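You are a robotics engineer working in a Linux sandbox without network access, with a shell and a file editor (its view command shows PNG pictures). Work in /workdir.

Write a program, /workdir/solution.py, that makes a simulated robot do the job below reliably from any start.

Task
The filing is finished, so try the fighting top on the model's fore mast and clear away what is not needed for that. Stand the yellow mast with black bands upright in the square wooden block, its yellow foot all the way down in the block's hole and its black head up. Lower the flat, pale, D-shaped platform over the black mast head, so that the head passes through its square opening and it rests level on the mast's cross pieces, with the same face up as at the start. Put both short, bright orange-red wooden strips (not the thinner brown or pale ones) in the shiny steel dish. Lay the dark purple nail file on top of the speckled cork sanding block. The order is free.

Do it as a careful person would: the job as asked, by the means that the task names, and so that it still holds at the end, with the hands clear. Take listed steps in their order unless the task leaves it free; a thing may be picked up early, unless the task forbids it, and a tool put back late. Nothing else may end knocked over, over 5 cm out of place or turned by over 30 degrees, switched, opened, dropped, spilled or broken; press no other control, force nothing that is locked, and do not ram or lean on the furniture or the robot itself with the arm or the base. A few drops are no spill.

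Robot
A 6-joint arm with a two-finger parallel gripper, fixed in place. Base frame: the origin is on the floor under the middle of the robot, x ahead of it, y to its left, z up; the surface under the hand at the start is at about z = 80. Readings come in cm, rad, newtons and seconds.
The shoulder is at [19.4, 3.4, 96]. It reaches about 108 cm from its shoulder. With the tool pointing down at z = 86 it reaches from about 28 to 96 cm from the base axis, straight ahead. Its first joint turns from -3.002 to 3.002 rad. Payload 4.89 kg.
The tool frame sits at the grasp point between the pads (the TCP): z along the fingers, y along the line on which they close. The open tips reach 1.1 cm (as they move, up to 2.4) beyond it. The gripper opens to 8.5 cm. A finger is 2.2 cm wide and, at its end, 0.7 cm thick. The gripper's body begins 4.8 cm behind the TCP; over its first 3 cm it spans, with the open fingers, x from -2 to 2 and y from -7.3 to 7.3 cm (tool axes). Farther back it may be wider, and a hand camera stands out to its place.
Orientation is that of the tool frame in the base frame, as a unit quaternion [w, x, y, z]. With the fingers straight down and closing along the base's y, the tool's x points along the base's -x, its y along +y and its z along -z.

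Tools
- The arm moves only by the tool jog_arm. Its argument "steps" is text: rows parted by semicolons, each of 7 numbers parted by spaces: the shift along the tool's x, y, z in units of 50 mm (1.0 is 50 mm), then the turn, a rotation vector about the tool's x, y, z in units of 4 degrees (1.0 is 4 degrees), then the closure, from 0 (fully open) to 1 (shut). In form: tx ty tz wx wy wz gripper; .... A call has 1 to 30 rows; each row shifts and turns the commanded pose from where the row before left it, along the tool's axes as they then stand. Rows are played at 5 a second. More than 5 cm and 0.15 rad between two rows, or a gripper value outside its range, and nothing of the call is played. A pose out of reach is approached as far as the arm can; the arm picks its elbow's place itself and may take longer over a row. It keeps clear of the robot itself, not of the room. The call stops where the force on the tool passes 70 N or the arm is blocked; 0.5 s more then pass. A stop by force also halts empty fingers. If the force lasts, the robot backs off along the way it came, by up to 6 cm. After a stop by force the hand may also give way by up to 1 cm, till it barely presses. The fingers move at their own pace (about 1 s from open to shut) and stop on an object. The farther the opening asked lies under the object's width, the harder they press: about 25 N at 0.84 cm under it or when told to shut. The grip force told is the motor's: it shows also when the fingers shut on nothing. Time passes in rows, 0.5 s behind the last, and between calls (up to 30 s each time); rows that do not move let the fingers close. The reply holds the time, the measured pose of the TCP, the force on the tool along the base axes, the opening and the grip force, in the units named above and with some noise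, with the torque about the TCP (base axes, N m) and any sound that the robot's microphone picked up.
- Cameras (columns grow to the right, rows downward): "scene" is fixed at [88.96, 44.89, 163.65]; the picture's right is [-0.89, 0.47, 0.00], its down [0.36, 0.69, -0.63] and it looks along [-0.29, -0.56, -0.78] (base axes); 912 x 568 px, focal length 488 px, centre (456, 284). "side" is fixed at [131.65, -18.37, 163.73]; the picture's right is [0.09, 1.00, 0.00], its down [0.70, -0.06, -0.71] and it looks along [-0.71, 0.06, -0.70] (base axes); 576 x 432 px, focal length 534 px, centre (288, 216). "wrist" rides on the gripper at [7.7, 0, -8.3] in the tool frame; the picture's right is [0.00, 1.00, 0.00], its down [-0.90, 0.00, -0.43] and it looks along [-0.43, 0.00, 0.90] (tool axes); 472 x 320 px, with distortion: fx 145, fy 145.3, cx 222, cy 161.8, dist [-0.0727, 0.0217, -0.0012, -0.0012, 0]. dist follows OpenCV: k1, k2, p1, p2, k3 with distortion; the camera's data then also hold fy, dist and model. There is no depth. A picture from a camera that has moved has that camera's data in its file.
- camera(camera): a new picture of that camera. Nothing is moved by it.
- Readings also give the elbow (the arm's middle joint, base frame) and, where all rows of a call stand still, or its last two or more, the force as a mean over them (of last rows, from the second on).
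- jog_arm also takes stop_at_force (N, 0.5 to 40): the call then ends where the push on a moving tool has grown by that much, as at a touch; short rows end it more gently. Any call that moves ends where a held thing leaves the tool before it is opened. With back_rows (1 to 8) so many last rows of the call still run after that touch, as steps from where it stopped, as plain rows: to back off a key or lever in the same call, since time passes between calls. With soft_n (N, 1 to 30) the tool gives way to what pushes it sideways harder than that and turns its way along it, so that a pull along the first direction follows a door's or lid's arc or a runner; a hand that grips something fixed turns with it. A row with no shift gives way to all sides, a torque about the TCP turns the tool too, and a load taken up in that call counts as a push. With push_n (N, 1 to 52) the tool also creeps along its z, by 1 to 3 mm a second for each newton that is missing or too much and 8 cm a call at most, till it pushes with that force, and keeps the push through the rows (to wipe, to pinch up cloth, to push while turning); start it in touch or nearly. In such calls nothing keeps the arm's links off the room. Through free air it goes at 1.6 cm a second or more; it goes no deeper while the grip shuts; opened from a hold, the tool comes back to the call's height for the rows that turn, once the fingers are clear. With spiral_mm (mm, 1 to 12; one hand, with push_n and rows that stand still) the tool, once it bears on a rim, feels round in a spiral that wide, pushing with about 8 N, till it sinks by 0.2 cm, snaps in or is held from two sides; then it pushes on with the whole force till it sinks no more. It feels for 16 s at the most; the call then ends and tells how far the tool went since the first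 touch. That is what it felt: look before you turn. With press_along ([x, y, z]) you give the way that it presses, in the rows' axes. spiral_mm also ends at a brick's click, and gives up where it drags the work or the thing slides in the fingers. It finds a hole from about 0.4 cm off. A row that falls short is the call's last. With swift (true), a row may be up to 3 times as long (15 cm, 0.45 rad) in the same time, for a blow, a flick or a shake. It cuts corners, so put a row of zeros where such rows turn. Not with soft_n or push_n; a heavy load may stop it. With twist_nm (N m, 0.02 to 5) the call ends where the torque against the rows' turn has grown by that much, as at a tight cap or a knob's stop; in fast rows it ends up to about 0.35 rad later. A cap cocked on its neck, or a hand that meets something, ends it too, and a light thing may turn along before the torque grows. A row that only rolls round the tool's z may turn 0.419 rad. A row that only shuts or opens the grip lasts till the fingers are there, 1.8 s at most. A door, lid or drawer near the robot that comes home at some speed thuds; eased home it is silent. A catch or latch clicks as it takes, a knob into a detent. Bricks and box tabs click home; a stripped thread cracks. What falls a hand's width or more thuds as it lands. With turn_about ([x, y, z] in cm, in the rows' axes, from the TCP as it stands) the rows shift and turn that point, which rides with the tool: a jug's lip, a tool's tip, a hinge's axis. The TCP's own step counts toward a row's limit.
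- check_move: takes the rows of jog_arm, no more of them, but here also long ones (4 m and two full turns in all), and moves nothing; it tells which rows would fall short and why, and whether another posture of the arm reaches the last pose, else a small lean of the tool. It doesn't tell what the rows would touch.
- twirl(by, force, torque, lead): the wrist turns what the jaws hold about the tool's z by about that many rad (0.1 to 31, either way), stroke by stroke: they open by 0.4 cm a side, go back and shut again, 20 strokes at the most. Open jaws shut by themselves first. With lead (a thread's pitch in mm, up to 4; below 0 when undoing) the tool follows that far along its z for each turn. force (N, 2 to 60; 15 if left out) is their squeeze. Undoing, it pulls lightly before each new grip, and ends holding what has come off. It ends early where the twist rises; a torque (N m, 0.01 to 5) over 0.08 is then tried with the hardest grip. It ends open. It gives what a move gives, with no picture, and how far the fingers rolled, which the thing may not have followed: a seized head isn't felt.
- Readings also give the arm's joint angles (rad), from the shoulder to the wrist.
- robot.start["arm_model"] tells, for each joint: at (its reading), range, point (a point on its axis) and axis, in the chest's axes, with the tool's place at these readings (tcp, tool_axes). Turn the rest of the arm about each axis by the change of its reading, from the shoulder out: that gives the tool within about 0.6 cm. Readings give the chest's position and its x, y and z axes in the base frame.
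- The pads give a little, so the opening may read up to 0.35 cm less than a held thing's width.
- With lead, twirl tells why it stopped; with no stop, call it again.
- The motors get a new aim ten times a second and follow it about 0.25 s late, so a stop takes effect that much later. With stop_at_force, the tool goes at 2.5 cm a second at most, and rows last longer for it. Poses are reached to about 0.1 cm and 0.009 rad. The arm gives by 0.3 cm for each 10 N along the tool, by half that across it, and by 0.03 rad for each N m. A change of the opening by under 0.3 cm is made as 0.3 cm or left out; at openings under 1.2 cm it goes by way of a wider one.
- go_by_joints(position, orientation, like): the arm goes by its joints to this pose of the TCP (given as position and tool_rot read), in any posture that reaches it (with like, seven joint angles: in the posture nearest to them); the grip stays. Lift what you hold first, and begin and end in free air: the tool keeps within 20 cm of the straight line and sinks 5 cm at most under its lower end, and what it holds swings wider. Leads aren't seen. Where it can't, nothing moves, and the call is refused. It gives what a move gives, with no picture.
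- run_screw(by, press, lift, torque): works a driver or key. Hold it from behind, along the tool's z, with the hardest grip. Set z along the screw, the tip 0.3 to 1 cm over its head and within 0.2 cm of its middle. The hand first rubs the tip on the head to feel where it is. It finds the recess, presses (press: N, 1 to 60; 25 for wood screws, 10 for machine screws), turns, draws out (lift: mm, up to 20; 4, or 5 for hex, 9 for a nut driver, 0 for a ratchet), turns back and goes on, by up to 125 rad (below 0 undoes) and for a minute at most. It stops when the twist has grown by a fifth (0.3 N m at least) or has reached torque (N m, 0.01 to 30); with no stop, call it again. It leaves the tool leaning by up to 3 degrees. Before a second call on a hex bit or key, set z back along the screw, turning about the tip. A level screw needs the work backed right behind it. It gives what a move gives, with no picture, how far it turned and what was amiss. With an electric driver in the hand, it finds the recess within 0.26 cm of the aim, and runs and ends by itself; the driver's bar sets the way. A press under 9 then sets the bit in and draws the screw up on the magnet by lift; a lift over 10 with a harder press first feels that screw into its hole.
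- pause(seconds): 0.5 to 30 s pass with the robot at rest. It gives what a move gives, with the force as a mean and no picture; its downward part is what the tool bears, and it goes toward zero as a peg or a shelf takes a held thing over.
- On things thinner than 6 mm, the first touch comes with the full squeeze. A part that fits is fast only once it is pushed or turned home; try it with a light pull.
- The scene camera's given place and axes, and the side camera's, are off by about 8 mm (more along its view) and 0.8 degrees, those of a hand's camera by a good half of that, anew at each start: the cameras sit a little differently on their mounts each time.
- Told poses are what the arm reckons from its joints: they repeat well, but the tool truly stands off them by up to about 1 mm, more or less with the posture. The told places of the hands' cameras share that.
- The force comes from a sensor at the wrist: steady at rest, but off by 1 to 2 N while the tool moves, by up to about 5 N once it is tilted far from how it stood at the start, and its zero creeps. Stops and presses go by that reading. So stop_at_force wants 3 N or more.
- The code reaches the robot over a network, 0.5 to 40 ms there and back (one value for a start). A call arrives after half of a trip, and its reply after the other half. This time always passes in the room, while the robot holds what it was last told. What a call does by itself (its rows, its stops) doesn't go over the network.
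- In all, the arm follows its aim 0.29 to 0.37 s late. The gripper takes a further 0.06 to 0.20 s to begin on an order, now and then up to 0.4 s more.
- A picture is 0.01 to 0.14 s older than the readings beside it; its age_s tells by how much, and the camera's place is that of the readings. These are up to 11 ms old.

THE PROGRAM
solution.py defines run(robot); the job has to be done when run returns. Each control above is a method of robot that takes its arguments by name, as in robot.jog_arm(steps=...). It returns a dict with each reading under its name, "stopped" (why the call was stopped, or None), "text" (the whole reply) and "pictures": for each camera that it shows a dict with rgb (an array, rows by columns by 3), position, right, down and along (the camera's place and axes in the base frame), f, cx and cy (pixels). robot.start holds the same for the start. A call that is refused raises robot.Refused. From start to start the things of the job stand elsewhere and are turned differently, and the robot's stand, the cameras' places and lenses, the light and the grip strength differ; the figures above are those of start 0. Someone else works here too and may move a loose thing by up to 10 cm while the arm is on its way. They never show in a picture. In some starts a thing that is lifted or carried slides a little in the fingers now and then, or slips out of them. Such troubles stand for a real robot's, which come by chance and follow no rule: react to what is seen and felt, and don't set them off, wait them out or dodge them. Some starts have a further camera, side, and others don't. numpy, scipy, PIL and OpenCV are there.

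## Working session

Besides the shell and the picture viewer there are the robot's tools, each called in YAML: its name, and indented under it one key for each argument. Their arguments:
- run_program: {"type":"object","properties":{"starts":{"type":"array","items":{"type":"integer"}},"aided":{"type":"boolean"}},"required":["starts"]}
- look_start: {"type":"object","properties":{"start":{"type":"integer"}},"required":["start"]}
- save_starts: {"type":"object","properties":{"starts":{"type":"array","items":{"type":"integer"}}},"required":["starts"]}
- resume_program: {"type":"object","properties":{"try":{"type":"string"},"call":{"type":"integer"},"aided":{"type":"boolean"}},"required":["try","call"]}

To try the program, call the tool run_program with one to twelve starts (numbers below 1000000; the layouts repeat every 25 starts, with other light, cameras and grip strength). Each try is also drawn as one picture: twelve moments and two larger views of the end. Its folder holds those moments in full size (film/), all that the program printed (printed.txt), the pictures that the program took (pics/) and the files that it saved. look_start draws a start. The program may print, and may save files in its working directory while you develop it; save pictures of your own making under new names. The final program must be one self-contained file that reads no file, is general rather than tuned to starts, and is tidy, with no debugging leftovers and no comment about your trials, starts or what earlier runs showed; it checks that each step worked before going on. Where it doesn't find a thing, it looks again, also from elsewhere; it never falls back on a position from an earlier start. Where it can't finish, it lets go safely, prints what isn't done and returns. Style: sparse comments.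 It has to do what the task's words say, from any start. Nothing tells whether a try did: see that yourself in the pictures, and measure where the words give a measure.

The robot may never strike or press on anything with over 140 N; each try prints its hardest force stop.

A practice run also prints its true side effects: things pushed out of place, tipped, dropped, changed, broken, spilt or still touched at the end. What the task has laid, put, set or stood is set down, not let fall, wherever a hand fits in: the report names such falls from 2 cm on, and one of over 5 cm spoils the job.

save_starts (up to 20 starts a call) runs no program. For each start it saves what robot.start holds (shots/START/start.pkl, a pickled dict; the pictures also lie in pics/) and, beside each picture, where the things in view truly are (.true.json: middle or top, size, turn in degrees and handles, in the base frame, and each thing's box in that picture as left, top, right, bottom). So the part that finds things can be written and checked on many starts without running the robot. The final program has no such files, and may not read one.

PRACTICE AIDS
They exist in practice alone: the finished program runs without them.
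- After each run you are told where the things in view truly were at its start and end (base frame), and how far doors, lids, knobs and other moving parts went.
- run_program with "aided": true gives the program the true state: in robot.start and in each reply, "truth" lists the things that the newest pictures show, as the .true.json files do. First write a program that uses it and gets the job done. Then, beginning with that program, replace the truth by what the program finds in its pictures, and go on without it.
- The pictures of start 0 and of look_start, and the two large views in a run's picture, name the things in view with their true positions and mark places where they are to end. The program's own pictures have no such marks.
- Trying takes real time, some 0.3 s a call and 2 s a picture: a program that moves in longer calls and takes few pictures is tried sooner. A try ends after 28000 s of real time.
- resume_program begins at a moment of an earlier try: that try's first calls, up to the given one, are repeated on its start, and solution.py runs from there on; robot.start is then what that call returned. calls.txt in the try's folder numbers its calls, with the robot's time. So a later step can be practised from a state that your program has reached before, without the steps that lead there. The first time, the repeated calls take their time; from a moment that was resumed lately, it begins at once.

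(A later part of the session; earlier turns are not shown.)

```bash
cd /workdir && ls -la && ls runs && wc -l src/*.py aided.py vis0.py && cat src/a_head.py src/b_arm.py
```

```text
total 108
drwxr-xr-x  8 agent agent  4096 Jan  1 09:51 .
drwxr-xr-x 22 root  root   4096 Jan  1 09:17 ..
-rw-r--r--  1 agent agent  8397 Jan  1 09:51 aided.py
-rw-r--r--  1 agent agent   960 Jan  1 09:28 crops.py
-rw-r--r--  1 agent agent  2505 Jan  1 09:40 exlib.py
-rw-r--r--  1 agent agent   184 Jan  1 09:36 fix0.npy
-rw-r--r--  1 agent agent  3274 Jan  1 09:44 kin0.py
-rw-r--r--  1 agent agent   488 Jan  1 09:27 mont.py
drwxr-xr-x  2 agent agent  4096 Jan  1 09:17 pics
drwxr-xr-x  8 agent agent  4096 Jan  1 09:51 runs
drwxr-xr-x 17 agent agent  4096 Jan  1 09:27 shots
-rw-r--r--  1 agent agent   569 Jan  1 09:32 showlog.py
-rw-r--r--  1 agent agent 21121 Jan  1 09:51 solution.py
drwxr-xr-x  2 agent agent  4096 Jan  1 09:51 src
drwxr-xr-x  3 agent agent  4096 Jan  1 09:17 start0
-rw-r--r--  1 agent agent   824 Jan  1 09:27 summ.py
-rw-r--r--  1 agent agent  1440 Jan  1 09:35 t1.py
drwxr-xr-x  2 agent agent  4096 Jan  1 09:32 v
-rw-r--r--  1 agent agent  4908 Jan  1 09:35 vis0.py
002_start0
003_start0
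004_start0
005_start0
006_start1
006_start7
   84 src/a_head.py
  218 src/b_arm.py
  119 aided.py
   82 vis0.py
  503 total
"""Clear the strips and the nail file away, stand the fore mast in its block and fit the fighting top.

Lengths are in cm and angles in rad, in the base frame unless a name says otherwise.
"""
import itertools

import cv2
import numpy as np
from scipy.optimize import least_squares
from scipy.spatial.transform import Rotation

UP = np.array([0.0, 0.0, 1.0])

JAW = 8.5
TIP_REACH = ([0.0, 1.3, 2.6, 4.3, 6.0, 7.3, 8.5], [2.40, 2.41, 2.38, 2.21, 1.87, 1.52, 1.09])
PAD_HALF = 1.1
FINGER = 0.7
CRUISE = 7.5

THIN = 0.3
MAT_THICK = 0.3
STRIP = (5.4, 0.5)
FILE = (17.8, 1.9)
TOP = (5.7, 7.4)
CORK = (11.0, 6.2, 3.0)
DISH = (5.15, 2.9)
BLOCK = (7.6, 4.2)
HOLE = (1.18, 3.4)
MAST_LENGTH = 29.5
MAST_RADIUS = 0.54
MAST_BANDS = 6.2 + 2.4 * np.arange(7)
MAST_TREES = 24.2
MAST_GRIP = 7.4
MAST_ANGLE = np.pi / 4


class Trouble(Exception):
    """A step did not work; it may be tried again."""


class Dropped(Trouble):
    """What was carried is no longer in the fingers."""


def rot(v):
    return cv2.Rodrigues(np.asarray(v, float))[0]


def rotvec(R):
    return Rotation.from_matrix(R).as_rotvec()


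def unit(v):
    return np.asarray(v, float) / np.linalg.norm(v)


def heading(yaw):
    return np.array([np.cos(yaw), np.sin(yaw), 0.0])


def bearing(v):
    return np.arctan2(v[1], v[0])


def wrap(angle, period=2 * np.pi):
    return (angle + period / 2) % period - period / 2


def at_height(p, z):
    return np.array([p[0], p[1], z], float)


def apart(a, b):
    return np.hypot(a[0] - b[0], a[1] - b[1])


def facing(yaw, pitch=0.0):
    """Fingers down with the camera toward yaw, then swung toward the camera's side by pitch."""
    return np.c_[heading(yaw), heading(yaw - np.pi / 2), -UP] @ rot([0, pitch, 0])


def tip_reach(width):
    return float(np.interp(width, *TIP_REACH))


class Model:
    """Kinematics and a capsule outline of the arm."""

    def __init__(self, start):
        model = start["arm_model"]
        origin = np.array(start["chest position"], float)
        self.used = [i for i, axis in enumerate(model["axis"]) if np.linalg.norm(axis) > 0.5]
        self.zero, self.limits, points, self.axes = (
            np.array(model[key], float)[self.used] for key in ("at", "range", "point", "axis"))
        self.points = points + origin
        self.tcp = np.array(model["tcp"], float) + origin
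        self.tool = Rotation.from_matrix(np.array(model["tool_axes"], float).T).as_matrix()
        self.base = self.points[0]

    def forward(self, q):
        R, t, points, axes = np.eye(3), np.zeros(3), [], []
        for point, axis, angle in zip(self.points, self.axes, q - self.zero):
            points.append(R @ point + t)
            axes.append(R @ axis)
            turn = rot(axis * angle)
            t, R = t + R @ (point - turn @ point), R @ turn
        return R @ self.tcp + t, R @ self.tool, np.array(points), np.array(axes)

    def inverse(self, p, R, q):
        """Joint angles for a pose, followed on from q; None where they'd pass a limit."""
        for _ in range(25):
            here, turn, points, axes = self.forward(q)
            error = np.r_[p - here, 30 * cv2.Rodrigues(R @ turn.T)[0].ravel()]
            if error @ error < 4e-4:
                margin = np.array([0.05, 0.05, 0.15, 0.05, 0.05, 0.08])
                inside = np.all(q > self.limits[:, 0] + margin) and np.all(q < self.limits[:, 1] - 0.06)
                return q if inside and abs(np.sin(q[4])) > 0.25 else None
            J = np.r_[np.cross(axes, here - points).T, 30 * axes.T]
            step = np.linalg.solve(J.T @ J + 0.3 * np.eye(6), J.T @ error)
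            q = q + step * min(1.0, 0.4 / np.abs(step).max())
        return None

    def capsules(self, q, width):
        """(end, end, radius) for the arm's links, and for the hand."""
        p, R, P, A = self.forward(q)
        elbow = P[2] + A[1] * ((P[1] - P[2]) @ A[1])
        links = [(P[0] - 18 * UP, P[0], 8.0), (P[0], P[1], 7.0), (P[1], elbow, 5.5), (elbow, P[2], 6.0),
                 (P[2], P[3], 4.0), (P[3] - 1.5 * A[3], P[4], 4.2), (P[4] + 1.5 * A[4], P[4] - 10 * A[4], 4.2)]
        y = width / 2 + 0.6
        hand = [((0, 0, -25.5), (0, 0, -9), 4.2), ((0, 0, -12), (7.7, 0, -9.5), 2.8),
                ((0, -5.2, -5), (0, 5.2, -5), 2.2), ((0, y, -3), (0, y, 1.2), 1.3), ((0, -y, -3), (0, -y, 1.2), 1.3)]
        return links, [(p + R @ a, p + R @ b, r) for a, b, r in hand]


def gap(points, capsules):
    """The least distance between points and capsules."""
    a, b, r = (np.array(part)[:, None] for part in zip(*capsules))
    along = np.clip(((points - a) * (b - a)).sum(-1) / ((b - a) ** 2).sum(-1), 0, 1)
    return (np.linalg.norm(points - a - along[..., None] * (b - a), axis=-1) - r).min()


class Arm:
    """Moves the tool. (p, R) is the commanded pose, (true_p, true_R) the measured one."""

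    def __init__(self, robot):
        self.robot = robot
        self.model = Model(robot.start)
        self.bench = 80.0
        self.closure = 0.0
        self.load = None
        self.obstacle = None
        self.read(robot.start)
        self.p, self.R = self.true_p, self.true_R

    def read(self, reply):
        self.true_p = np.array(reply["position"], float)
        self.true_R = Rotation.from_quat(np.roll(reply["tool_rot"], -1)).as_matrix()
        self.q = np.array(reply["joint angles"], float)[self.model.used]
        self.width = reply["grip_width"]
        self.force = np.array(reply["contact_force"], float)

    def split(self, p, R):
        """A tool orientation as a lean and a yaw; the yaw is counted so that the wrist stays in range."""
        axis = np.cross(-UP, R[:, 2])
        lean = axis * np.arccos(np.clip(-R[2, 2], -1, 1)) / max(np.linalg.norm(axis), 1e-9)
        out = p - 24 * R[:, 2] - self.model.base
        middle = bearing(out) - np.arcsin(min(1, 13.3 / np.hypot(*out[:2]))) + np.pi
        return lean, middle + wrap(bearing(rot(-lean) @ R[:, 0]) - middle)

    def line(self, start, end, step=4.0, ease=False):
        """Poses from start (left out) to end."""
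        (lean0, yaw0), (lean1, yaw1) = self.split(*start), self.split(*end)
        turn = np.hypot(np.linalg.norm(lean1 - lean0), yaw1 - yaw0)
        count = max(1, int(np.ceil(max(np.linalg.norm(end[0] - start[0]) / step, turn / 0.12))))
        shares = np.ones(count)
        if ease and count > 1:
            shares = np.r_[0.35, 0.7, np.ones(count - 2), 0.7, 0.35]
        return [(start[0] + t * (end[0] - start[0]), rot(lean0 + t * (lean1 - lean0)) @ facing(yaw0 + t * (yaw1 - yaw0)))
                for t in np.cumsum(shares) / shares.sum()]

    def posture(self, p, R):
        out = p - self.model.base
        q1 = bearing(out) - np.arcsin(min(1, 13.3 / np.hypot(*out[:2])))
        return self.model.inverse(p, R, np.array([q1, 0.4, 1.6, 2.0, np.pi / 2, q1 + np.pi - self.split(p, R)[1]]))

    def room(self, p, R, q=None, obstacle=None):
        """How far arm, hand and load keep from each other and from the standing mast; -inf out of reach."""
        q = self.posture(p, R) if q is None else q
        if q is None:
            return -np.inf
        obstacle = self.obstacle if obstacle is None else obstacle
        links, hand = self.model.capsules(q, JAW)
        room = gap(np.array([hand[1][1], p]), links[:5]) - 3
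        if self.load is not None:
            load = p + self.load @ R.T
            room = min(room, gap(load, links))
            hand += [(point, point + 0.01, 0.5) for point in load]
        return room if obstacle is None else min(room, gap(obstacle, links + hand) - 0.5)

    def hang(self, R):
        """How far the hand and its load reach below the TCP."""
        points = [(PAD_HALF, 0, 2.4), (-PAD_HALF, 0, 2.4), (10.5, 0, -7.5)]
        points = np.array(points if self.load is None else points + list(self.load))
        return -(points @ R[2]).min()

    def within_reach(self, p, R):
        inward = unit(at_height(self.model.base - p, 0))
        spots = (p + inward * shift for shift in (0, 1, 2, 3.5, 5, 7, 10, 14, 18, -2, -4))
        return next((spot for spot in spots if self.posture(spot, R) is not None), p)

    def routes(self, p, R):
        """Ways to a pose as lists of corners: up, across and down, the low ones first."""
        start = (self.p, self.R)
        low = self.bench + CRUISE + max(self.hang(turn) for _, turn in [start] + self.line(start, (p, R), 50))
        heights = [low, low + 8]
        if self.obstacle is not None:
            heights.append(low - self.bench - CRUISE + self.obstacle[:, 2].max() + 4)
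        for swing, height in itertools.product((0, 0.35, -0.35), heights):
            if swing and self.obstacle is None:
                return
            corners = []
            for spot, turn in (start, (p, R)):
                raised = at_height(spot, max(spot[2], height))
                if spot[2] < low - 3:
                    corners.append((at_height(spot, spot[2] + 2.5), turn))
                corners.append((self.within_reach(raised, turn), turn))
                if spot is p and spot[2] < low - 3:
                    corners[-2:] = corners[:-3:-1]
                if spot is not p and swing:
                    aside = self.model.base + rot(swing * UP) @ (at_height(raised, height) - self.model.base)
                    corners.append((self.within_reach(aside, turn), turn))
            yield corners + [(p, R)]

    def travel(self, p, R):
        """Go to a pose by the first way on which everything keeps clear."""
        best, most = None, -np.inf
        wanted = min(3.0, self.room(self.p, self.R, self.q) - 0.2, self.room(p, R) - 0.2)
        for corners in self.routes(p, R):
            poses, q, room = [], self.q, np.inf
            for corner in corners:
                last = poses[-1] if poses else (self.p, self.R)
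                if np.linalg.norm(corner[0] - last[0]) > 0.01 or np.abs(corner[1] - last[1]).max() > 1e-3:
                    poses += self.line(last, corner, ease=True)
            for pose in poses:
                q = self.model.inverse(*pose, q)
                room = -np.inf if q is None else min(room, self.room(*pose, q))
                if room <= most:
                    break
            if room > most:
                best, most = poses, room
            if most >= wanted:
                break
        if best is None or most < min(1.0, wanted):
            raise Trouble("no clear way for the arm")
        self.play(best + [(p, R)])

    def play(self, poses, guard=None):
        """Run through the poses, one a row. Returns True where the guard ended it at a touch."""
        for first in range(0, len(poses), 30):
            part, rows, (p, R) = poses[first:first + 30], [], (self.p, self.R)
            for next_p, next_R in part:
                row = np.r_[R.T @ (next_p - p) / 5, np.degrees(rotvec(R.T @ next_R)) / 4, self.closure]
                rows.append(" ".join(f"{value:.6f}" for value in row))
                p, R = next_p, next_R
            options = {"stop_at_force": guard} if guard else {}
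            reply = self.robot.jog_arm(steps="; ".join(rows), **options)
            self.read(reply)
            why = reply["stopped"]
            if why and guard and "as was asked" in why:
                way = unit(p - self.p)
                self.p, self.R = self.p + way * ((self.true_p - self.p) @ way), R
                return True
            astray = np.linalg.norm(self.true_p - p) > 0.4 or np.linalg.norm(rotvec(R.T @ self.true_R)) > 0.02
            settled = first + 30 >= len(poses) and np.linalg.norm(self.force) < 4
            self.p, self.R = (self.true_p, self.true_R) if why or (astray and settled) else (p, R)
            if why and "left the tool" in why:
                self.load = None
                raise Dropped("it slipped out of the fingers")
            if why:
                raise Trouble(f"the arm was stopped: {why}")
        return False

    def move(self, p, R=None, step=3.0, guard=None):
        """A straight move."""
        end = (np.asarray(p, float), self.R if R is None else R)
        return self.play(self.line((self.p, self.R), end, step, ease=not guard) + [end], guard)

    def lower(self, z, guard=3.0, slow=0.8):
        """Go straight down to z, gently over the last part. Returns True at a touch."""
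        if self.p[2] > z + slow + 0.2 and self.move(at_height(self.p, z + slow), step=0.4, guard=guard + 1):
            return True
        return self.move(at_height(self.p, z), step=0.1, guard=guard)

    def open_to(self, width):
        self.closure = float(np.clip(1 - width / JAW, 0, 1))
        self.load = None
        self.play([(self.p, self.R)])

    def shut(self):
        self.closure = 1.0
        self.play([(self.p, self.R)] * 2)
```

```bash
cd /workdir && cat aided.py vis0.py
```

```text
import pickle
class Rec:
    def __init__(s,robot):
        s.r=robot; s.start=robot.start; s.log=[]; s.last=robot.start; s.tag=''; s.Refused=robot.Refused
    def jog_arm(s,**k):
        o=s.r.jog_arm(**k); s.last=o
        print('   jog',k['steps'].count(';')+1,k.get('stop_at_force',''),'t',o['time_s'],o['position'],'F',o['contact_force'],'w',o['grip_width'],o['grasp_force'],(o['stopped'] or '')[:70],[l for l in o['text'].split('\n') if 'sound' in l or 'thud' in l or 'hear' in l])
        return o
    def camera(s,**k):
        o=s.r.camera(**k); s.log.append((s.tag,k['camera'],o,{a:b for a,b in s.last.items() if a not in('pictures','truth')})); return o
def run(robot):
    robot=Rec(robot)
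    try: job(robot)
    finally: pickle.dump(robot.log,open('log.pkl','wb'))
NAMES=('fore mast','mast block socket','fighting top','notched trestletree','nail file','sanding block','parts dish')
def job(robot):
    a=Arm(robot); D=np.radians; T={}; 
    def note(tr):
        new={}
        for t in tr:
            if t['name'] in NAMES: new.setdefault(t['name'],[]).append(t)
        for n,ts in new.items():
            for t in ts:
                t['p']=np.array(t.get('centre',t.get('top')),float); t['a']=D(t['yaw'])
                if n in T and min(np.linalg.norm(t['p']-o['p']) for o in T[n])>0.35:
                    print('TRUTH',n,t['p'],t['yaw'],t.get('tilt'),'in tool',np.round(a.true_R.T@(t['p']-a.true_p),2),'t',robot.last['time_s'])
            if len(ts)>=len(T.get(n,[])): T[n]=ts
    note(robot.start['truth'])
    def shot(tag,cam='wrist'):
        robot.tag=tag; print('shot',tag,cam); note(robot.camera(camera=cam)['truth'])
    def natural(p,yaw,period=np.pi):
        m=bearing(p-a.model.base)+np.pi-0.2; return m+wrap(yaw-m,period)
    def look(p,yaw,h,tag):
        R=facing(yaw); a.travel(a.within_reach(at_height(p,p[2]+h),R),R); shot(tag)
    c=np.array([66,-36,80.3])
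    for k,(y,pit,h,off) in enumerate(((140,0.4,22,(-6,4)),(140,0,14,(-3,3)),(50,0,14,(0,0)),(230,0,14,(0,0)))):
        a.travel(c+[*off,h],facing(D(y),pit)); shot('cal%d'%k)
    shot('over','scene')
    def pick(name,get,width,opening,along=0):
        for _ in range(4):
            t=get(); yaw=natural(t['p'],t['a']+(np.pi/2 if name=='top' else 0)); a.open_to(JAW); look(t['p'],yaw,10,'look '+name)
            t2=get()
            if apart(t2['p'],t['p'])<1: break
        t=t2; p=t['p']+heading(t['a'])*along; zs=t['foot_top_z'][0]
        a.open_to(opening); a.move(at_height(p,zs+tip_reach(opening)+2.5)); shot('near '+name)
        a.lower(zs+tip_reach(opening)-0.3); print('touch at',a.true_p[2]-tip_reach(a.width))
        a.move(a.p+UP*(tip_reach(width)-tip_reach(a.width)+0.05)); a.shut(); print('GRIP',name,a.width)
        if abs(a.width-width)>0.3: a.open_to(opening); a.move(a.p+3*UP); raise Trouble('grip')
        held=a.true_R.T@(t['p']-a.true_p); dy=wrap(t['a']-yaw); a.load=held[None]; shot('held '+name)
        a.move(a.p+3*UP); shot('lifted '+name); return held,dy
    def retry(f):
        for _ in range(4):
            try: return f()
            except Trouble as e:
                print('TROUBLE',e); shot('trouble'); shot('trouble','scene'); a.open_to(JAW); a.move(a.p+3*UP)
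    def outside():
        s=[t for t in T['notched trestletree'] if apart(t['p'],T['parts dish'][0]['p'])>4.5]; return sorted(s,key=lambda t:t['p'][0])
    look(T['parts dish'][0]['p'],natural(T['parts dish'][0]['p'],0,1e-3),12,'look dish')
    for k in (-1,1):
        def strip():
            shot('over','scene'); 
            if not outside(): return
            pick('strip',lambda:outside()[0],0.5,1.7)
            for _ in range(2):
                d=T['parts dish'][0]['p']; yaw=natural(d,0,1e-3); look(d,yaw,12,'held dish')
            d=T['parts dish'][0]['p']; a.move(at_height(d+heading(yaw+np.pi/2)*1.2*k,86)); a.lower(82.2,slow=1.2); print('dish touch',a.true_p[2]-2.41); a.open_to(1.3); a.move(a.p+UP*9); a.open_to(JAW); shot('after dish')
        retry(strip)
    look(T['sanding block'][0]['p'],natural(T['sanding block'][0]['p'],0,1e-3),12,'look cork')
    def file():
        held,dy=pick('file',lambda:T['nail file'][0],1.9,2.8,3.0)
        for _ in range(2):
            t=T['sanding block'][0]; yaw=natural(t['p'],t['a']); look(t['p'],yaw,11,'held cork')
        t=T['sanding block'][0]; a.travel(at_height(t['p']-a.R@held,87),a.R); a.lower(85.1); print('cork touch',a.true_p[2]-2.4); a.open_to(2.9); a.move(a.p+UP*2); a.open_to(JAW); look(t['p'],yaw,11,'after cork')
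    retry(file)
    def column(b): return np.array([[b[0],b[1],z] for z in np.linspace(84,110.3,14)]+[[b[0]+i*2.8,b[1]+j*2.8,105] for i in(-1,1) for j in(-1,1)])
    b=T['mast block socket'][0]['p']; look(at_height(b,84.2),natural(b,T['mast block socket'][0]['a'],np.pi/2),10,'look block')
    t=T['fighting top'][0]; room=a.room(at_height(t['p'],82.2),facing(natural(t['p'],t['a']+np.pi/2)),obstacle=column(b)); print('ROOM',room)
    def park():
        held,dy=pick('top',lambda:T['fighting top'][0],5.7,6.8); spot=b+[28.5,10.5,0]; R=facing(natural(spot,0,1e-3))
        print('park room',a.room(at_height(spot,82.2),R,obstacle=column(b)))
        a.travel(at_height(spot,84),R); a.lower(81.9); a.open_to(6.8); a.move(a.p+3*UP)
    if room<3: retry(park)
    def mast():
        for _ in range(2):
            m=T['fore mast'][0]; a.open_to(JAW); look(m['p'],natural(m['p'],m['a']+np.pi/2),13,'look mast')
        m=T['fore mast'][0]; tl=D(90-m['tilt']); tl=D(4.9) if m['tilt']==85 else tl
        cr=[t for t in robot.log[-1][2]['truth'] if t['name']=='mast crosstrees'][0]['top']; ya=bearing(m['p']-cr); ya=m['a'] if abs(wrap(ya-m['a']))<0.02 else ya
        u=-heading(ya)*np.cos(tl)+UP*np.sin(tl); F=m['p']-14.75*u; G=F+7.4*u; R=facing(ya,MAST_ANGLE-tl); p=at_height(G,80.15)-R@[-1.1,0,2.41]
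        a.open_to(3.4); a.travel(p+8*UP,R); shot('pre mast'); a.move(p+UP); a.lower(p[2]); shot('at mast'); a.shut(); print('GRIP mast',a.width)
        if abs(a.width-1.08)>0.2: raise Trouble('grip')
        Ft=a.true_R.T@(F-a.true_p); Ft[1]=0; ut=a.true_R.T@u; a.load=np.array([Ft+ut*s for s in np.linspace(0,29.5,12)]); shot('held mast')
        a.move(a.p+3*UP)
        for _ in range(2):
            s=T['mast block socket'][0]; b=at_height(s['p'],84.2); yaw=D(225)+wrap(s['a']-D(225),np.pi/2); R2=facing(yaw,-MAST_ANGLE)
            a.travel(b-heading(yaw)*2.5+UP*4-R2@Ft,R2); shot('up mast'); print('MAST',T['fore mast'][0]['p']-(a.true_p+a.true_R@(Ft+14.75*ut)),T['fore mast'][0]['tilt'],T['fore mast'][0]['yaw'])
        shot('up mast','scene')
        a.move(b-heading(yaw)*2.2+UP*0.8-R2@Ft); a.lower(a.p[2]-1.6,slow=2); shot('touch mast'); z0=a.true_p[2]; a.move(a.p+UP*0.25)
        offs=sorted(itertools.product(np.arange(-3,4)*0.06,repeat=2),key=lambda o:np.hypot(*o))
        for o in offs[:30]:
            a.move(at_height(b+heading(yaw)*o[0]+heading(yaw+np.pi/2)*o[1]-R2@Ft,z0+0.2)); hit=a.lower(z0-0.45)
            print('PROBE',np.round(o,2),np.round(a.true_p+a.true_R@Ft-b,3),hit)
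            if not hit: break
            a.move(a.p+UP*0.25)
        else:
            print('NOT IN'); return False
        shot('in mast'); a.lower(z0-3.7,guard=6); print('DEPTH',z0-a.true_p[2]); shot('bottom mast'); a.open_to(3.6); a.move(a.p+heading(yaw)*7+UP*2); a.obstacle=column(b); shot('free mast'); shot('free mast','scene')
        return True
    if not retry(mast): return
    def top():
        s=T['mast block socket'][0]; b=at_height(s['p'],105.0)
        a.open_to(JAW); yaw=natural(b,s['a'],np.pi/2)
        look(b,yaw,10,'look head'); look(b-heading(yaw)*6,yaw,10,'look head')
        held,dy=pick('top',lambda:T['fighting top'][0],5.7,6.8)
        m=T['fore mast'][0]; yaw=D(135); R=facing(yaw); 
        a.travel(at_height(b-heading(yaw)*6,116.5),R); shot('held head'); shot('held head','scene')
        cr=np.array([t for t in robot.log[-1][2]['truth'] if t['name']=='mast crosstrees'][0]['top']); print('CROSS',cr,T['fore mast'][0])
        held=a.true_R.T@(T['fighting top'][0]['p']-a.true_p)
        a.move(at_height(cr-a.R@held,114)); shot('above head'); a.move(at_height(a.p,112.8)); a.lower(110); shot('half head'); a.lower(106.5); print('top touch',a.true_p[2]-tip_reach(a.width)); shot('on head'); a.open_to(7.2); a.move(a.p+UP*9); a.open_to(JAW); shot('after head'); a.move(a.p+UP*3-heading(yaw)*3); shot('after head'); shot('after head','scene')
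    retry(top)
import numpy as np, cv2, pickle, sys
from scipy.spatial.transform import Rotation as Rot
from scipy.optimize import least_squares
from PIL import Image
class View:
    def __init__(s,pic,fix=None):
        s.pic=pic; s.rgb=np.asarray(pic['rgb']); s.h,s.w=s.rgb.shape[:2]
        s.R0=Rot.from_matrix(np.c_[pic['right'],pic['down'],pic['along']]).as_matrix(); s.p0=np.array(pic['position'],float)
        s.f=np.array([pic['f'],pic.get('fy',pic['f'])]); s.c=np.array([pic['cx'],pic['cy']])+OFF
        s.k=np.array(pic.get('dist',np.zeros(5)),float); s.wrist='dist' in pic
        s.set(np.zeros(6) if fix is None else fix)
    def set(s,fix):
        s.p=s.p0+s.R0@fix[:3]; s.R=s.R0@Rot.from_rotvec(fix[3:6]).as_matrix(); return s
    def dist(s,x,y):
        k1,k2,p1,p2,k3=s.k; r=x*x+y*y; a=1+r*(k1+r*(k2+r*k3))
        return x*a+2*p1*x*y+p2*(r+2*x*x), y*a+p1*(r+2*y*y)+2*p2*x*y
    def px(s,P):
        q=(np.asarray(P,float)-s.p)@s.R; z=np.maximum(q[...,2],1e-3)
        x,y=s.dist(np.clip(q[...,0]/z,-3,3),np.clip(q[...,1]/z,-3,3))
        return np.stack([x,y],-1)*s.f+s.c
    def ray(s,uv):
        d=(np.asarray(uv,float)-s.c)/s.f; x,y=d[...,0].copy(),d[...,1].copy()
        for _ in range(12):
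            a,b=s.dist(x,y); x+=0.9*(d[...,0]-a); y+=0.9*(d[...,1]-b)
        return np.stack([x,y,np.ones_like(x)],-1)@s.R.T
    def at(s,uv,z):
        r=s.ray(uv); return s.p+r*((z-s.p[2])/r[...,2])[...,None]
    def sample(s,img,P,interp=cv2.INTER_LINEAR):
        uv=s.px(P).astype(np.float32); return cv2.remap(img,uv[...,0],uv[...,1],interp)
OFF=-0.5
def grid(c,half,res,z,yaw=0):
    hx,hy=np.broadcast_to(half,2)
    X,Y=np.meshgrid(np.arange(-hx,hx+1e-6,res),np.arange(-hy,hy+1e-6,res))
    ca,sa=np.cos(yaw),np.sin(yaw)
    return np.stack([c[0]+ca*X-sa*Y,c[1]+sa*X+ca*Y,np.full_like(X,z)],-1)
def fingermask():
    m=np.ones((320,472),np.uint8)
    cv2.fillPoly(m,[np.array([(0,290),(60,245),(100,240),(148,188),(175,188),(175,230),(160,270),(170,290),(280,290),(290,270),(272,230),(272,188),(300,188),(350,240),(390,245),(472,305),(472,320),(0,320)])],0)
    m[:2]=0;m[-2:]=0;m[:,:2]=0;m[:,-2:]=0
    return m
def calibrate(views,c,z,verbose=True,zfix=False):
    x=np.zeros(7); FM=fingermask()
    for it,(mode,half,search,res) in enumerate([('c',4,2.0,0.2),('c',3,0.8,0.1),('g',2,0.35,0.07),('g',2,0.25,0.07)]):
        G=grid(c,24,res,z+x[6]); O=[];M=[];mat=[]
        for v in views:
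            v.set(x); L=np.log(v.rgb.astype(np.float32)+8); rg=L[...,0]-L[...,1]
            o=v.sample(rg if mode=='c' else L[...,1]-cv2.GaussianBlur(L[...,1],(0,0),3),G,cv2.INTER_CUBIC)
            d=np.linalg.norm(G-v.p,axis=-1)
            m=(v.sample(FM,G,cv2.INTER_NEAREST)>0)&(d<(45 if mode=='c' else 30))
            if mode=='g': m&=v.sample(cv2.GaussianBlur(rg,(0,0),1),G)<-0.1
            O.append(o);M.append(m)
        h=int(half/res);s=int(search/res);obs=[]
        for i in range(len(views)):
            for j in range(i+1,len(views)):
                for r in range(h+s,G.shape[0]-h-s,h):
                    for q in range(h+s,G.shape[1]-h-s,h):
                        a=np.s_[r-h:r+h+1,q-h:q+h+1]; b=np.s_[r-h-s:r+h+s+1,q-h-s:q+h+s+1]
                        if not(M[i][a].all() and M[j][a].all()): continue
                        S=cv2.matchTemplate(O[j][b],O[i][a],cv2.TM_CCOEFF_NORMED); _,mx,_,(u,w)=cv2.minMaxLoc(S)
                        if mx<(0.8 if mode=='c' else 0.5) or not(0<u<2*s and 0<w<2*s): continue
                        gy,gx=np.gradient(S[w-1:w+2,u-1:u+2]); g=np.array([gx[1,1],gy[1,1]])
                        H=np.array([[S[w,u+1]+S[w,u-1]-2*mx,0],[0,S[w+1,u]+S[w-1,u]-2*mx]]); H[0,1]=H[1,0]=(S[w+1,u+1]+S[w-1,u-1]-S[w+1,u-1]-S[w-1,u+1])/4
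                        e=np.linalg.eigvalsh(-H)
                        if e[0]<0.2*e[1]: continue
                        d=np.array([u-s,w-s])-np.linalg.solve(H,g)
                        obs.append((i,j,*views[i].px(G[r,q]),*views[j].px(G[r,q]+[*(d*res),0])))
        obs=np.array(obs); I=obs[:,0].astype(int);J=obs[:,1].astype(int)
        def resid(x):
            A=np.zeros((len(obs),3));B=A.copy()
            for k,v in enumerate(views):
                v.set(x); A[I==k]=v.at(obs[I==k,2:4],z+x[6]); B[J==k]=v.at(obs[J==k,4:6],z+x[6])
            return np.r_[(A-B)[:,:2].ravel(),x[:3]*0.05,x[3:6]*3,x[6]*(100 if zfix else 0.05)]
        r=least_squares(resid,x,loss='soft_l1',f_scale=0.1 if mode=='c' else 0.04,x_scale=[1,1,1,.02,.02,.02,1]); x=r.x
        if verbose: print(mode,len(obs),np.round(x[:3],3),np.round(np.degrees(x[3:6]),2),round(x[6],3),'med',np.median(np.abs(r.fun[:-7])).round(4))
    for v in views: v.set(x)
    return x
if __name__=='__main__':
    L=pickle.load(open('runs/002_start0/log.pkl','rb'))
    for OFF in (0,-0.5):
      for idx in ([1,2,3,4],[1,2,3,4,9,11,16,17,18,19,20,21]):
        V=[View(L[i][2]['pictures']['wrist']) for i in idx]
        calibrate(V,(68,-38),80.3)
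```

```bash
cd /workdir && grep -v "^   jog" runs/006_start7/printed.txt | sed -n 1,140p | cut -c1-170; ls runs/006_start7 runs/006_start7/film
```

```text
shot cal0 wrist
shot cal1 wrist
shot cal2 wrist
shot cal3 wrist
shot over scene
shot look dish wrist
shot over scene
shot look strip wrist
shot near strip wrist
touch at 80.34876923076924
GRIP strip 0.48
shot held strip wrist
shot lifted strip wrist
TRUTH notched trestletree [ 53.4 -48.7  83.5] -138.0 1 in tool [ 0.03 -0.11  2.25] t 36.0
shot held dish wrist
TRUTH notched trestletree [ 15.1 -45.4  90.8] -91.0 1 in tool [ 0.13 -0.03  2.28] t 39.6
shot held dish wrist
dish touch 81.03
shot after dish wrist
TRUTH notched trestletree [ 16.3 -45.4  81.1] -91.0 0 in tool [ 0.13 -0.05 11.34] t 50.6
shot over scene
shot look strip wrist
shot near strip wrist
touch at 80.32946153846154
GRIP strip 0.48
shot held strip wrist
shot lifted strip wrist
TRUTH notched trestletree [ 70.2 -50.5  83.5] 25.0 0 in tool [-0.11  0.06  2.3 ] t 66.9
shot held dish wrist
TRUTH notched trestletree [ 15.1 -45.5  90.8] -91.0 0 in tool [-0.1  -0.07  2.25] t 71.9
shot held dish wrist
dish touch 80.99000000000001
shot after dish wrist
TRUTH notched trestletree [ 13.9 -45.5  81.1] -91.0 0 in tool [-0.03 -0.07 11.33] t 82.6
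shot look cork wrist
shot look file wrist
shot near file wrist
touch at 80.306
GRIP file 1.92
shot held file wrist
shot lifted file wrist
TRUTH nail file [ 79.9 -23.6  83.5] -57.0 0 in tool [ 2.93 -0.09  2.28] t 102.8
shot held cork wrist
TRUTH nail file [71.6 12.6 90.2] 17.0 0 in tool [2.96 0.01 2.26] t 106.6
shot held cork wrist
cork touch 83.08
shot after cork wrist
TRUTH nail file [74.5 13.4 83.2] 17.0 0 in tool [-0.03 -0.11  9.31] t 116.9
shot look block wrist
ROOM -1.7261053888550295
shot look top wrist
shot near top wrist
touch at 80.35615384615384
GRIP top 5.64
shot held top wrist
shot lifted top wrist
TRUTH fighting top [ 80.8 -45.4  83.5] -130.0 0 in tool [-0.01 -0.06  1.85] t 136.0
park room 4.489244727776899
shot look mast wrist
TRUTH fighting top [ 71.  -17.8  80.5] -117.0 0 in tool [-15.72  -2.67  14.4 ] t 149.2
shot look mast wrist
shot pre mast wrist
shot at mast wrist
GRIP mast 1.08
shot held mast wrist
shot up mast wrist
TRUTH fore mast [ 44.2 -26.3 102.9] -135.0 1 in tool [-5.7   0.07 -3.49] t 172.2
MAST [-0.05104575  0.05664814 -0.08986307] 1 -135.0
shot up mast wrist
MAST [-0.06104575  0.05664814 -0.09986307] 1 -135.0
shot up mast scene
shot touch mast wrist
TRUTH fore mast [ 43.9 -26.5  99. ] -135.0 1 in tool [-5.75  0.1  -3.57] t 177.3
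PROBE [0. 0.] [-0.047  0.217  0.05 ] True
PROBE [-0.06  0.  ] [-0.037  0.187  0.04 ] True
PROBE [ 0.   -0.06] [-0.017  0.167  0.05 ] True
PROBE [0.   0.06] [0.013 0.097 0.06 ] True
PROBE [0.06 0.  ] [-0.127  0.157  0.04 ] True
PROBE [-0.06 -0.06] [-0.037  0.287  0.06 ] True
PROBE [-0.06  0.06] [0.003 0.167 0.04 ] True
PROBE [ 0.06 -0.06] [-0.097  0.177  0.05 ] True
PROBE [0.06 0.06] [-0.057  0.107  0.04 ] True
PROBE [-0.12  0.  ] [0.043 0.237 0.03 ] True
PROBE [ 0.   -0.12] [-0.097  0.267  0.06 ] True
PROBE [0.   0.12] [0.003 0.107 0.04 ] True
PROBE [0.12 0.  ] [-0.077  0.067  0.04 ] True
PROBE [-0.12 -0.06] [0.063 0.267 0.04 ] True
PROBE [-0.12  0.06] [0.073 0.237 0.05 ] True
PROBE [-0.06 -0.12] [-0.057  0.257  0.03 ] True
PROBE [-0.06  0.12] [0.113 0.137 0.05 ] True
PROBE [ 0.06 -0.12] [-0.157  0.227  0.06 ] True
PROBE [0.06 0.12] [0.043 0.077 0.05 ] True
PROBE [ 0.12 -0.06] [-0.147  0.117  0.03 ] True
PROBE [0.12 0.06] [-0.097  0.047  0.05 ] True
PROBE [-0.12 -0.12] [-0.007  0.337  0.03 ] True
PROBE [-0.12  0.12] [0.143 0.197 0.04 ] True
PROBE [ 0.12 -0.12] [-0.147  0.157  0.05 ] True
PROBE [0.12 0.12] [-0.047 -0.033  0.05 ] True
PROBE [-0.18  0.  ] [0.133 0.307 0.05 ] True
PROBE [ 0.   -0.18] [-0.172  0.264  0.029] True
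PROBE [0.   0.18] [0.088 0.034 0.039] True
PROBE [0.18 0.  ] [-0.132  0.024  0.009] True
PROBE [-0.18 -0.06] [0.048 0.374 0.039] True
NOT IN
runs/006_start7:
calls.txt
film
film.png
log.pkl
pics
printed.txt
solution.py

runs/006_start7/film:
00_0s.png
01_21s.png
02_32s.png
03_51s.png
04_67s.png
05_94s.png
06_113s.png
07_143s.png
08_171s.png
09_204s.png
10_240s.png
11_283s.png
```

```bash
cd /workdir && grep -n -A14 "shot pre mast" runs/006_start7/printed.txt | cut -c1-200; cat showlog.py; python3 -c "
import pickle
L=pickle.load(open('runs/006_start7/log.pkl','rb'))
print([(i,l[0],l[1]) for i,l in enumerate(L)])"; nproc; free -g
```

```text
141:shot pre mast wrist
142-   jog 6  t 158.4 [66.44, -0.07, 83.73] F [1.3, -0.2, 0.3] w 3.36 0.2  []
143-   jog 11 3.0 t 161.2 [66.45, -0.06, 82.75] F [1.3, 0.3, 0.1] w 3.36 0.1  []
144-shot at mast wrist
145-   jog 2  t 162.9 [66.45, -0.07, 82.76] F [1.4, 0.2, 0.0] w 1.08 20.8  []
146-GRIP mast 1.08
147-shot held mast wrist
148-   jog 2  t 163.9 [66.44, -0.05, 85.73] F [0.8, 0.3, -0.4] w 1.08 21.3  []
149-   jog 30  t 170.5 [45.74, -24.37, 96.32] F [1.3, 0.3, -0.4] w 1.08 21.7  []
150-   jog 5  t 172.2 [43.13, -27.44, 96.4] F [1.5, 0.0, -0.3] w 1.08 21.5  []
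151-shot up mast wrist
152-TRUTH fore mast [ 44.2 -26.3 102.9] -135.0 1 in tool [-5.7   0.07 -3.49] t 172.2
153-MAST [-0.05104575  0.05664814 -0.08986307] 1 -135.0
154-   jog 1  t 173.0 [43.14, -27.44, 96.41] F [1.6, -0.1, -0.2] w 1.08 22.0  []
155-shot up mast wrist
import pickle,sys,numpy as np,cv2
from PIL import Image
L=pickle.load(open(sys.argv[1],'rb')); out=sys.argv[2]; sc=float(sys.argv[3]); idx=[int(a) for a in sys.argv[4:]] or range(len(L))
ims=[]
for i in idx:
    tag,cam,o,_=L[i]; im=o['pictures'][cam]['rgb']
    im=cv2.resize(im,(int(472*sc),int(320*sc)),interpolation=cv2.INTER_CUBIC); cv2.putText(im,f'{i} {tag}',(5,15),0,0.5,(255,255,0)); ims.append(im)
k=max(1,1900//ims[0].shape[1])
while len(ims)%k: ims.append(ims[0]*0)
Image.fromarray(np.vstack([np.hstack(ims[i:i+k]) for i in range(0,len(ims),k)])).save(out)
[(0, 'cal0', 'wrist'), (1, 'cal1', 'wrist'), (2, 'cal2', 'wrist'), (3, 'cal3', 'wrist'), (4, 'over', 'scene'), (5, 'look dish', 'wrist'), (6, 'over', 'scene'), (7, 'look strip', 'wrist'), (8, 'near strip', 'wrist'), (9, 'held strip', 'wrist'), (10, 'lifted strip', 'wrist'), (11, 'held dish', 'wrist'), (12, 'held dish', 'wrist'), (13, 'after dish', 'wrist'), (14, 'over', 'scene'), (15, 'look strip', 'wrist'), (16, 'near strip', 'wrist'), (17, 'held strip', 'wrist'), (18, 'lifted strip', 'wrist'), (19, 'held dish', 'wrist'), (20, 'held dish', 'wrist'), (21, 'after dish', 'wrist'), (22, 'look cork', 'wrist'), (23, 'look file', 'wrist'), (24, 'near file', 'wrist'), (25, 'held file', 'wrist'), (26, 'lifted file', 'wrist'), (27, 'held cork', 'wrist'), (28, 'held cork', 'wrist'), (29, 'after cork', 'wrist'), (30, 'look block', 'wrist'), (31, 'look top', 'wrist'), (32, 'near top', 'wrist'), (33, 'held top', 'wrist'), (34, 'lifted top', 'wrist'), (35, 'look mast',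 'wrist'), (36, 'look mast', 'wrist'), (37, 'pre mast', 'wrist'), (38, 'at mast', 'wrist'), (39, 'held mast', 'wrist'), (40, 'up mast', 'wrist'), (41, 'up mast', 'wrist'), (42, 'up mast', 'scene'), (43, 'touch mast', 'wrist')]
2
               total        used        free      shared  buff/cache   available
Mem:               3           0           3           0           0           3
Swap:              0           0           0
```

```bash
cd /workdir && python3 showlog.py runs/006_start7/log.pkl v/a.png 1.0 0 1 5 7 13 22 23 30 31 35 39 43
```

```text
(no output)
```

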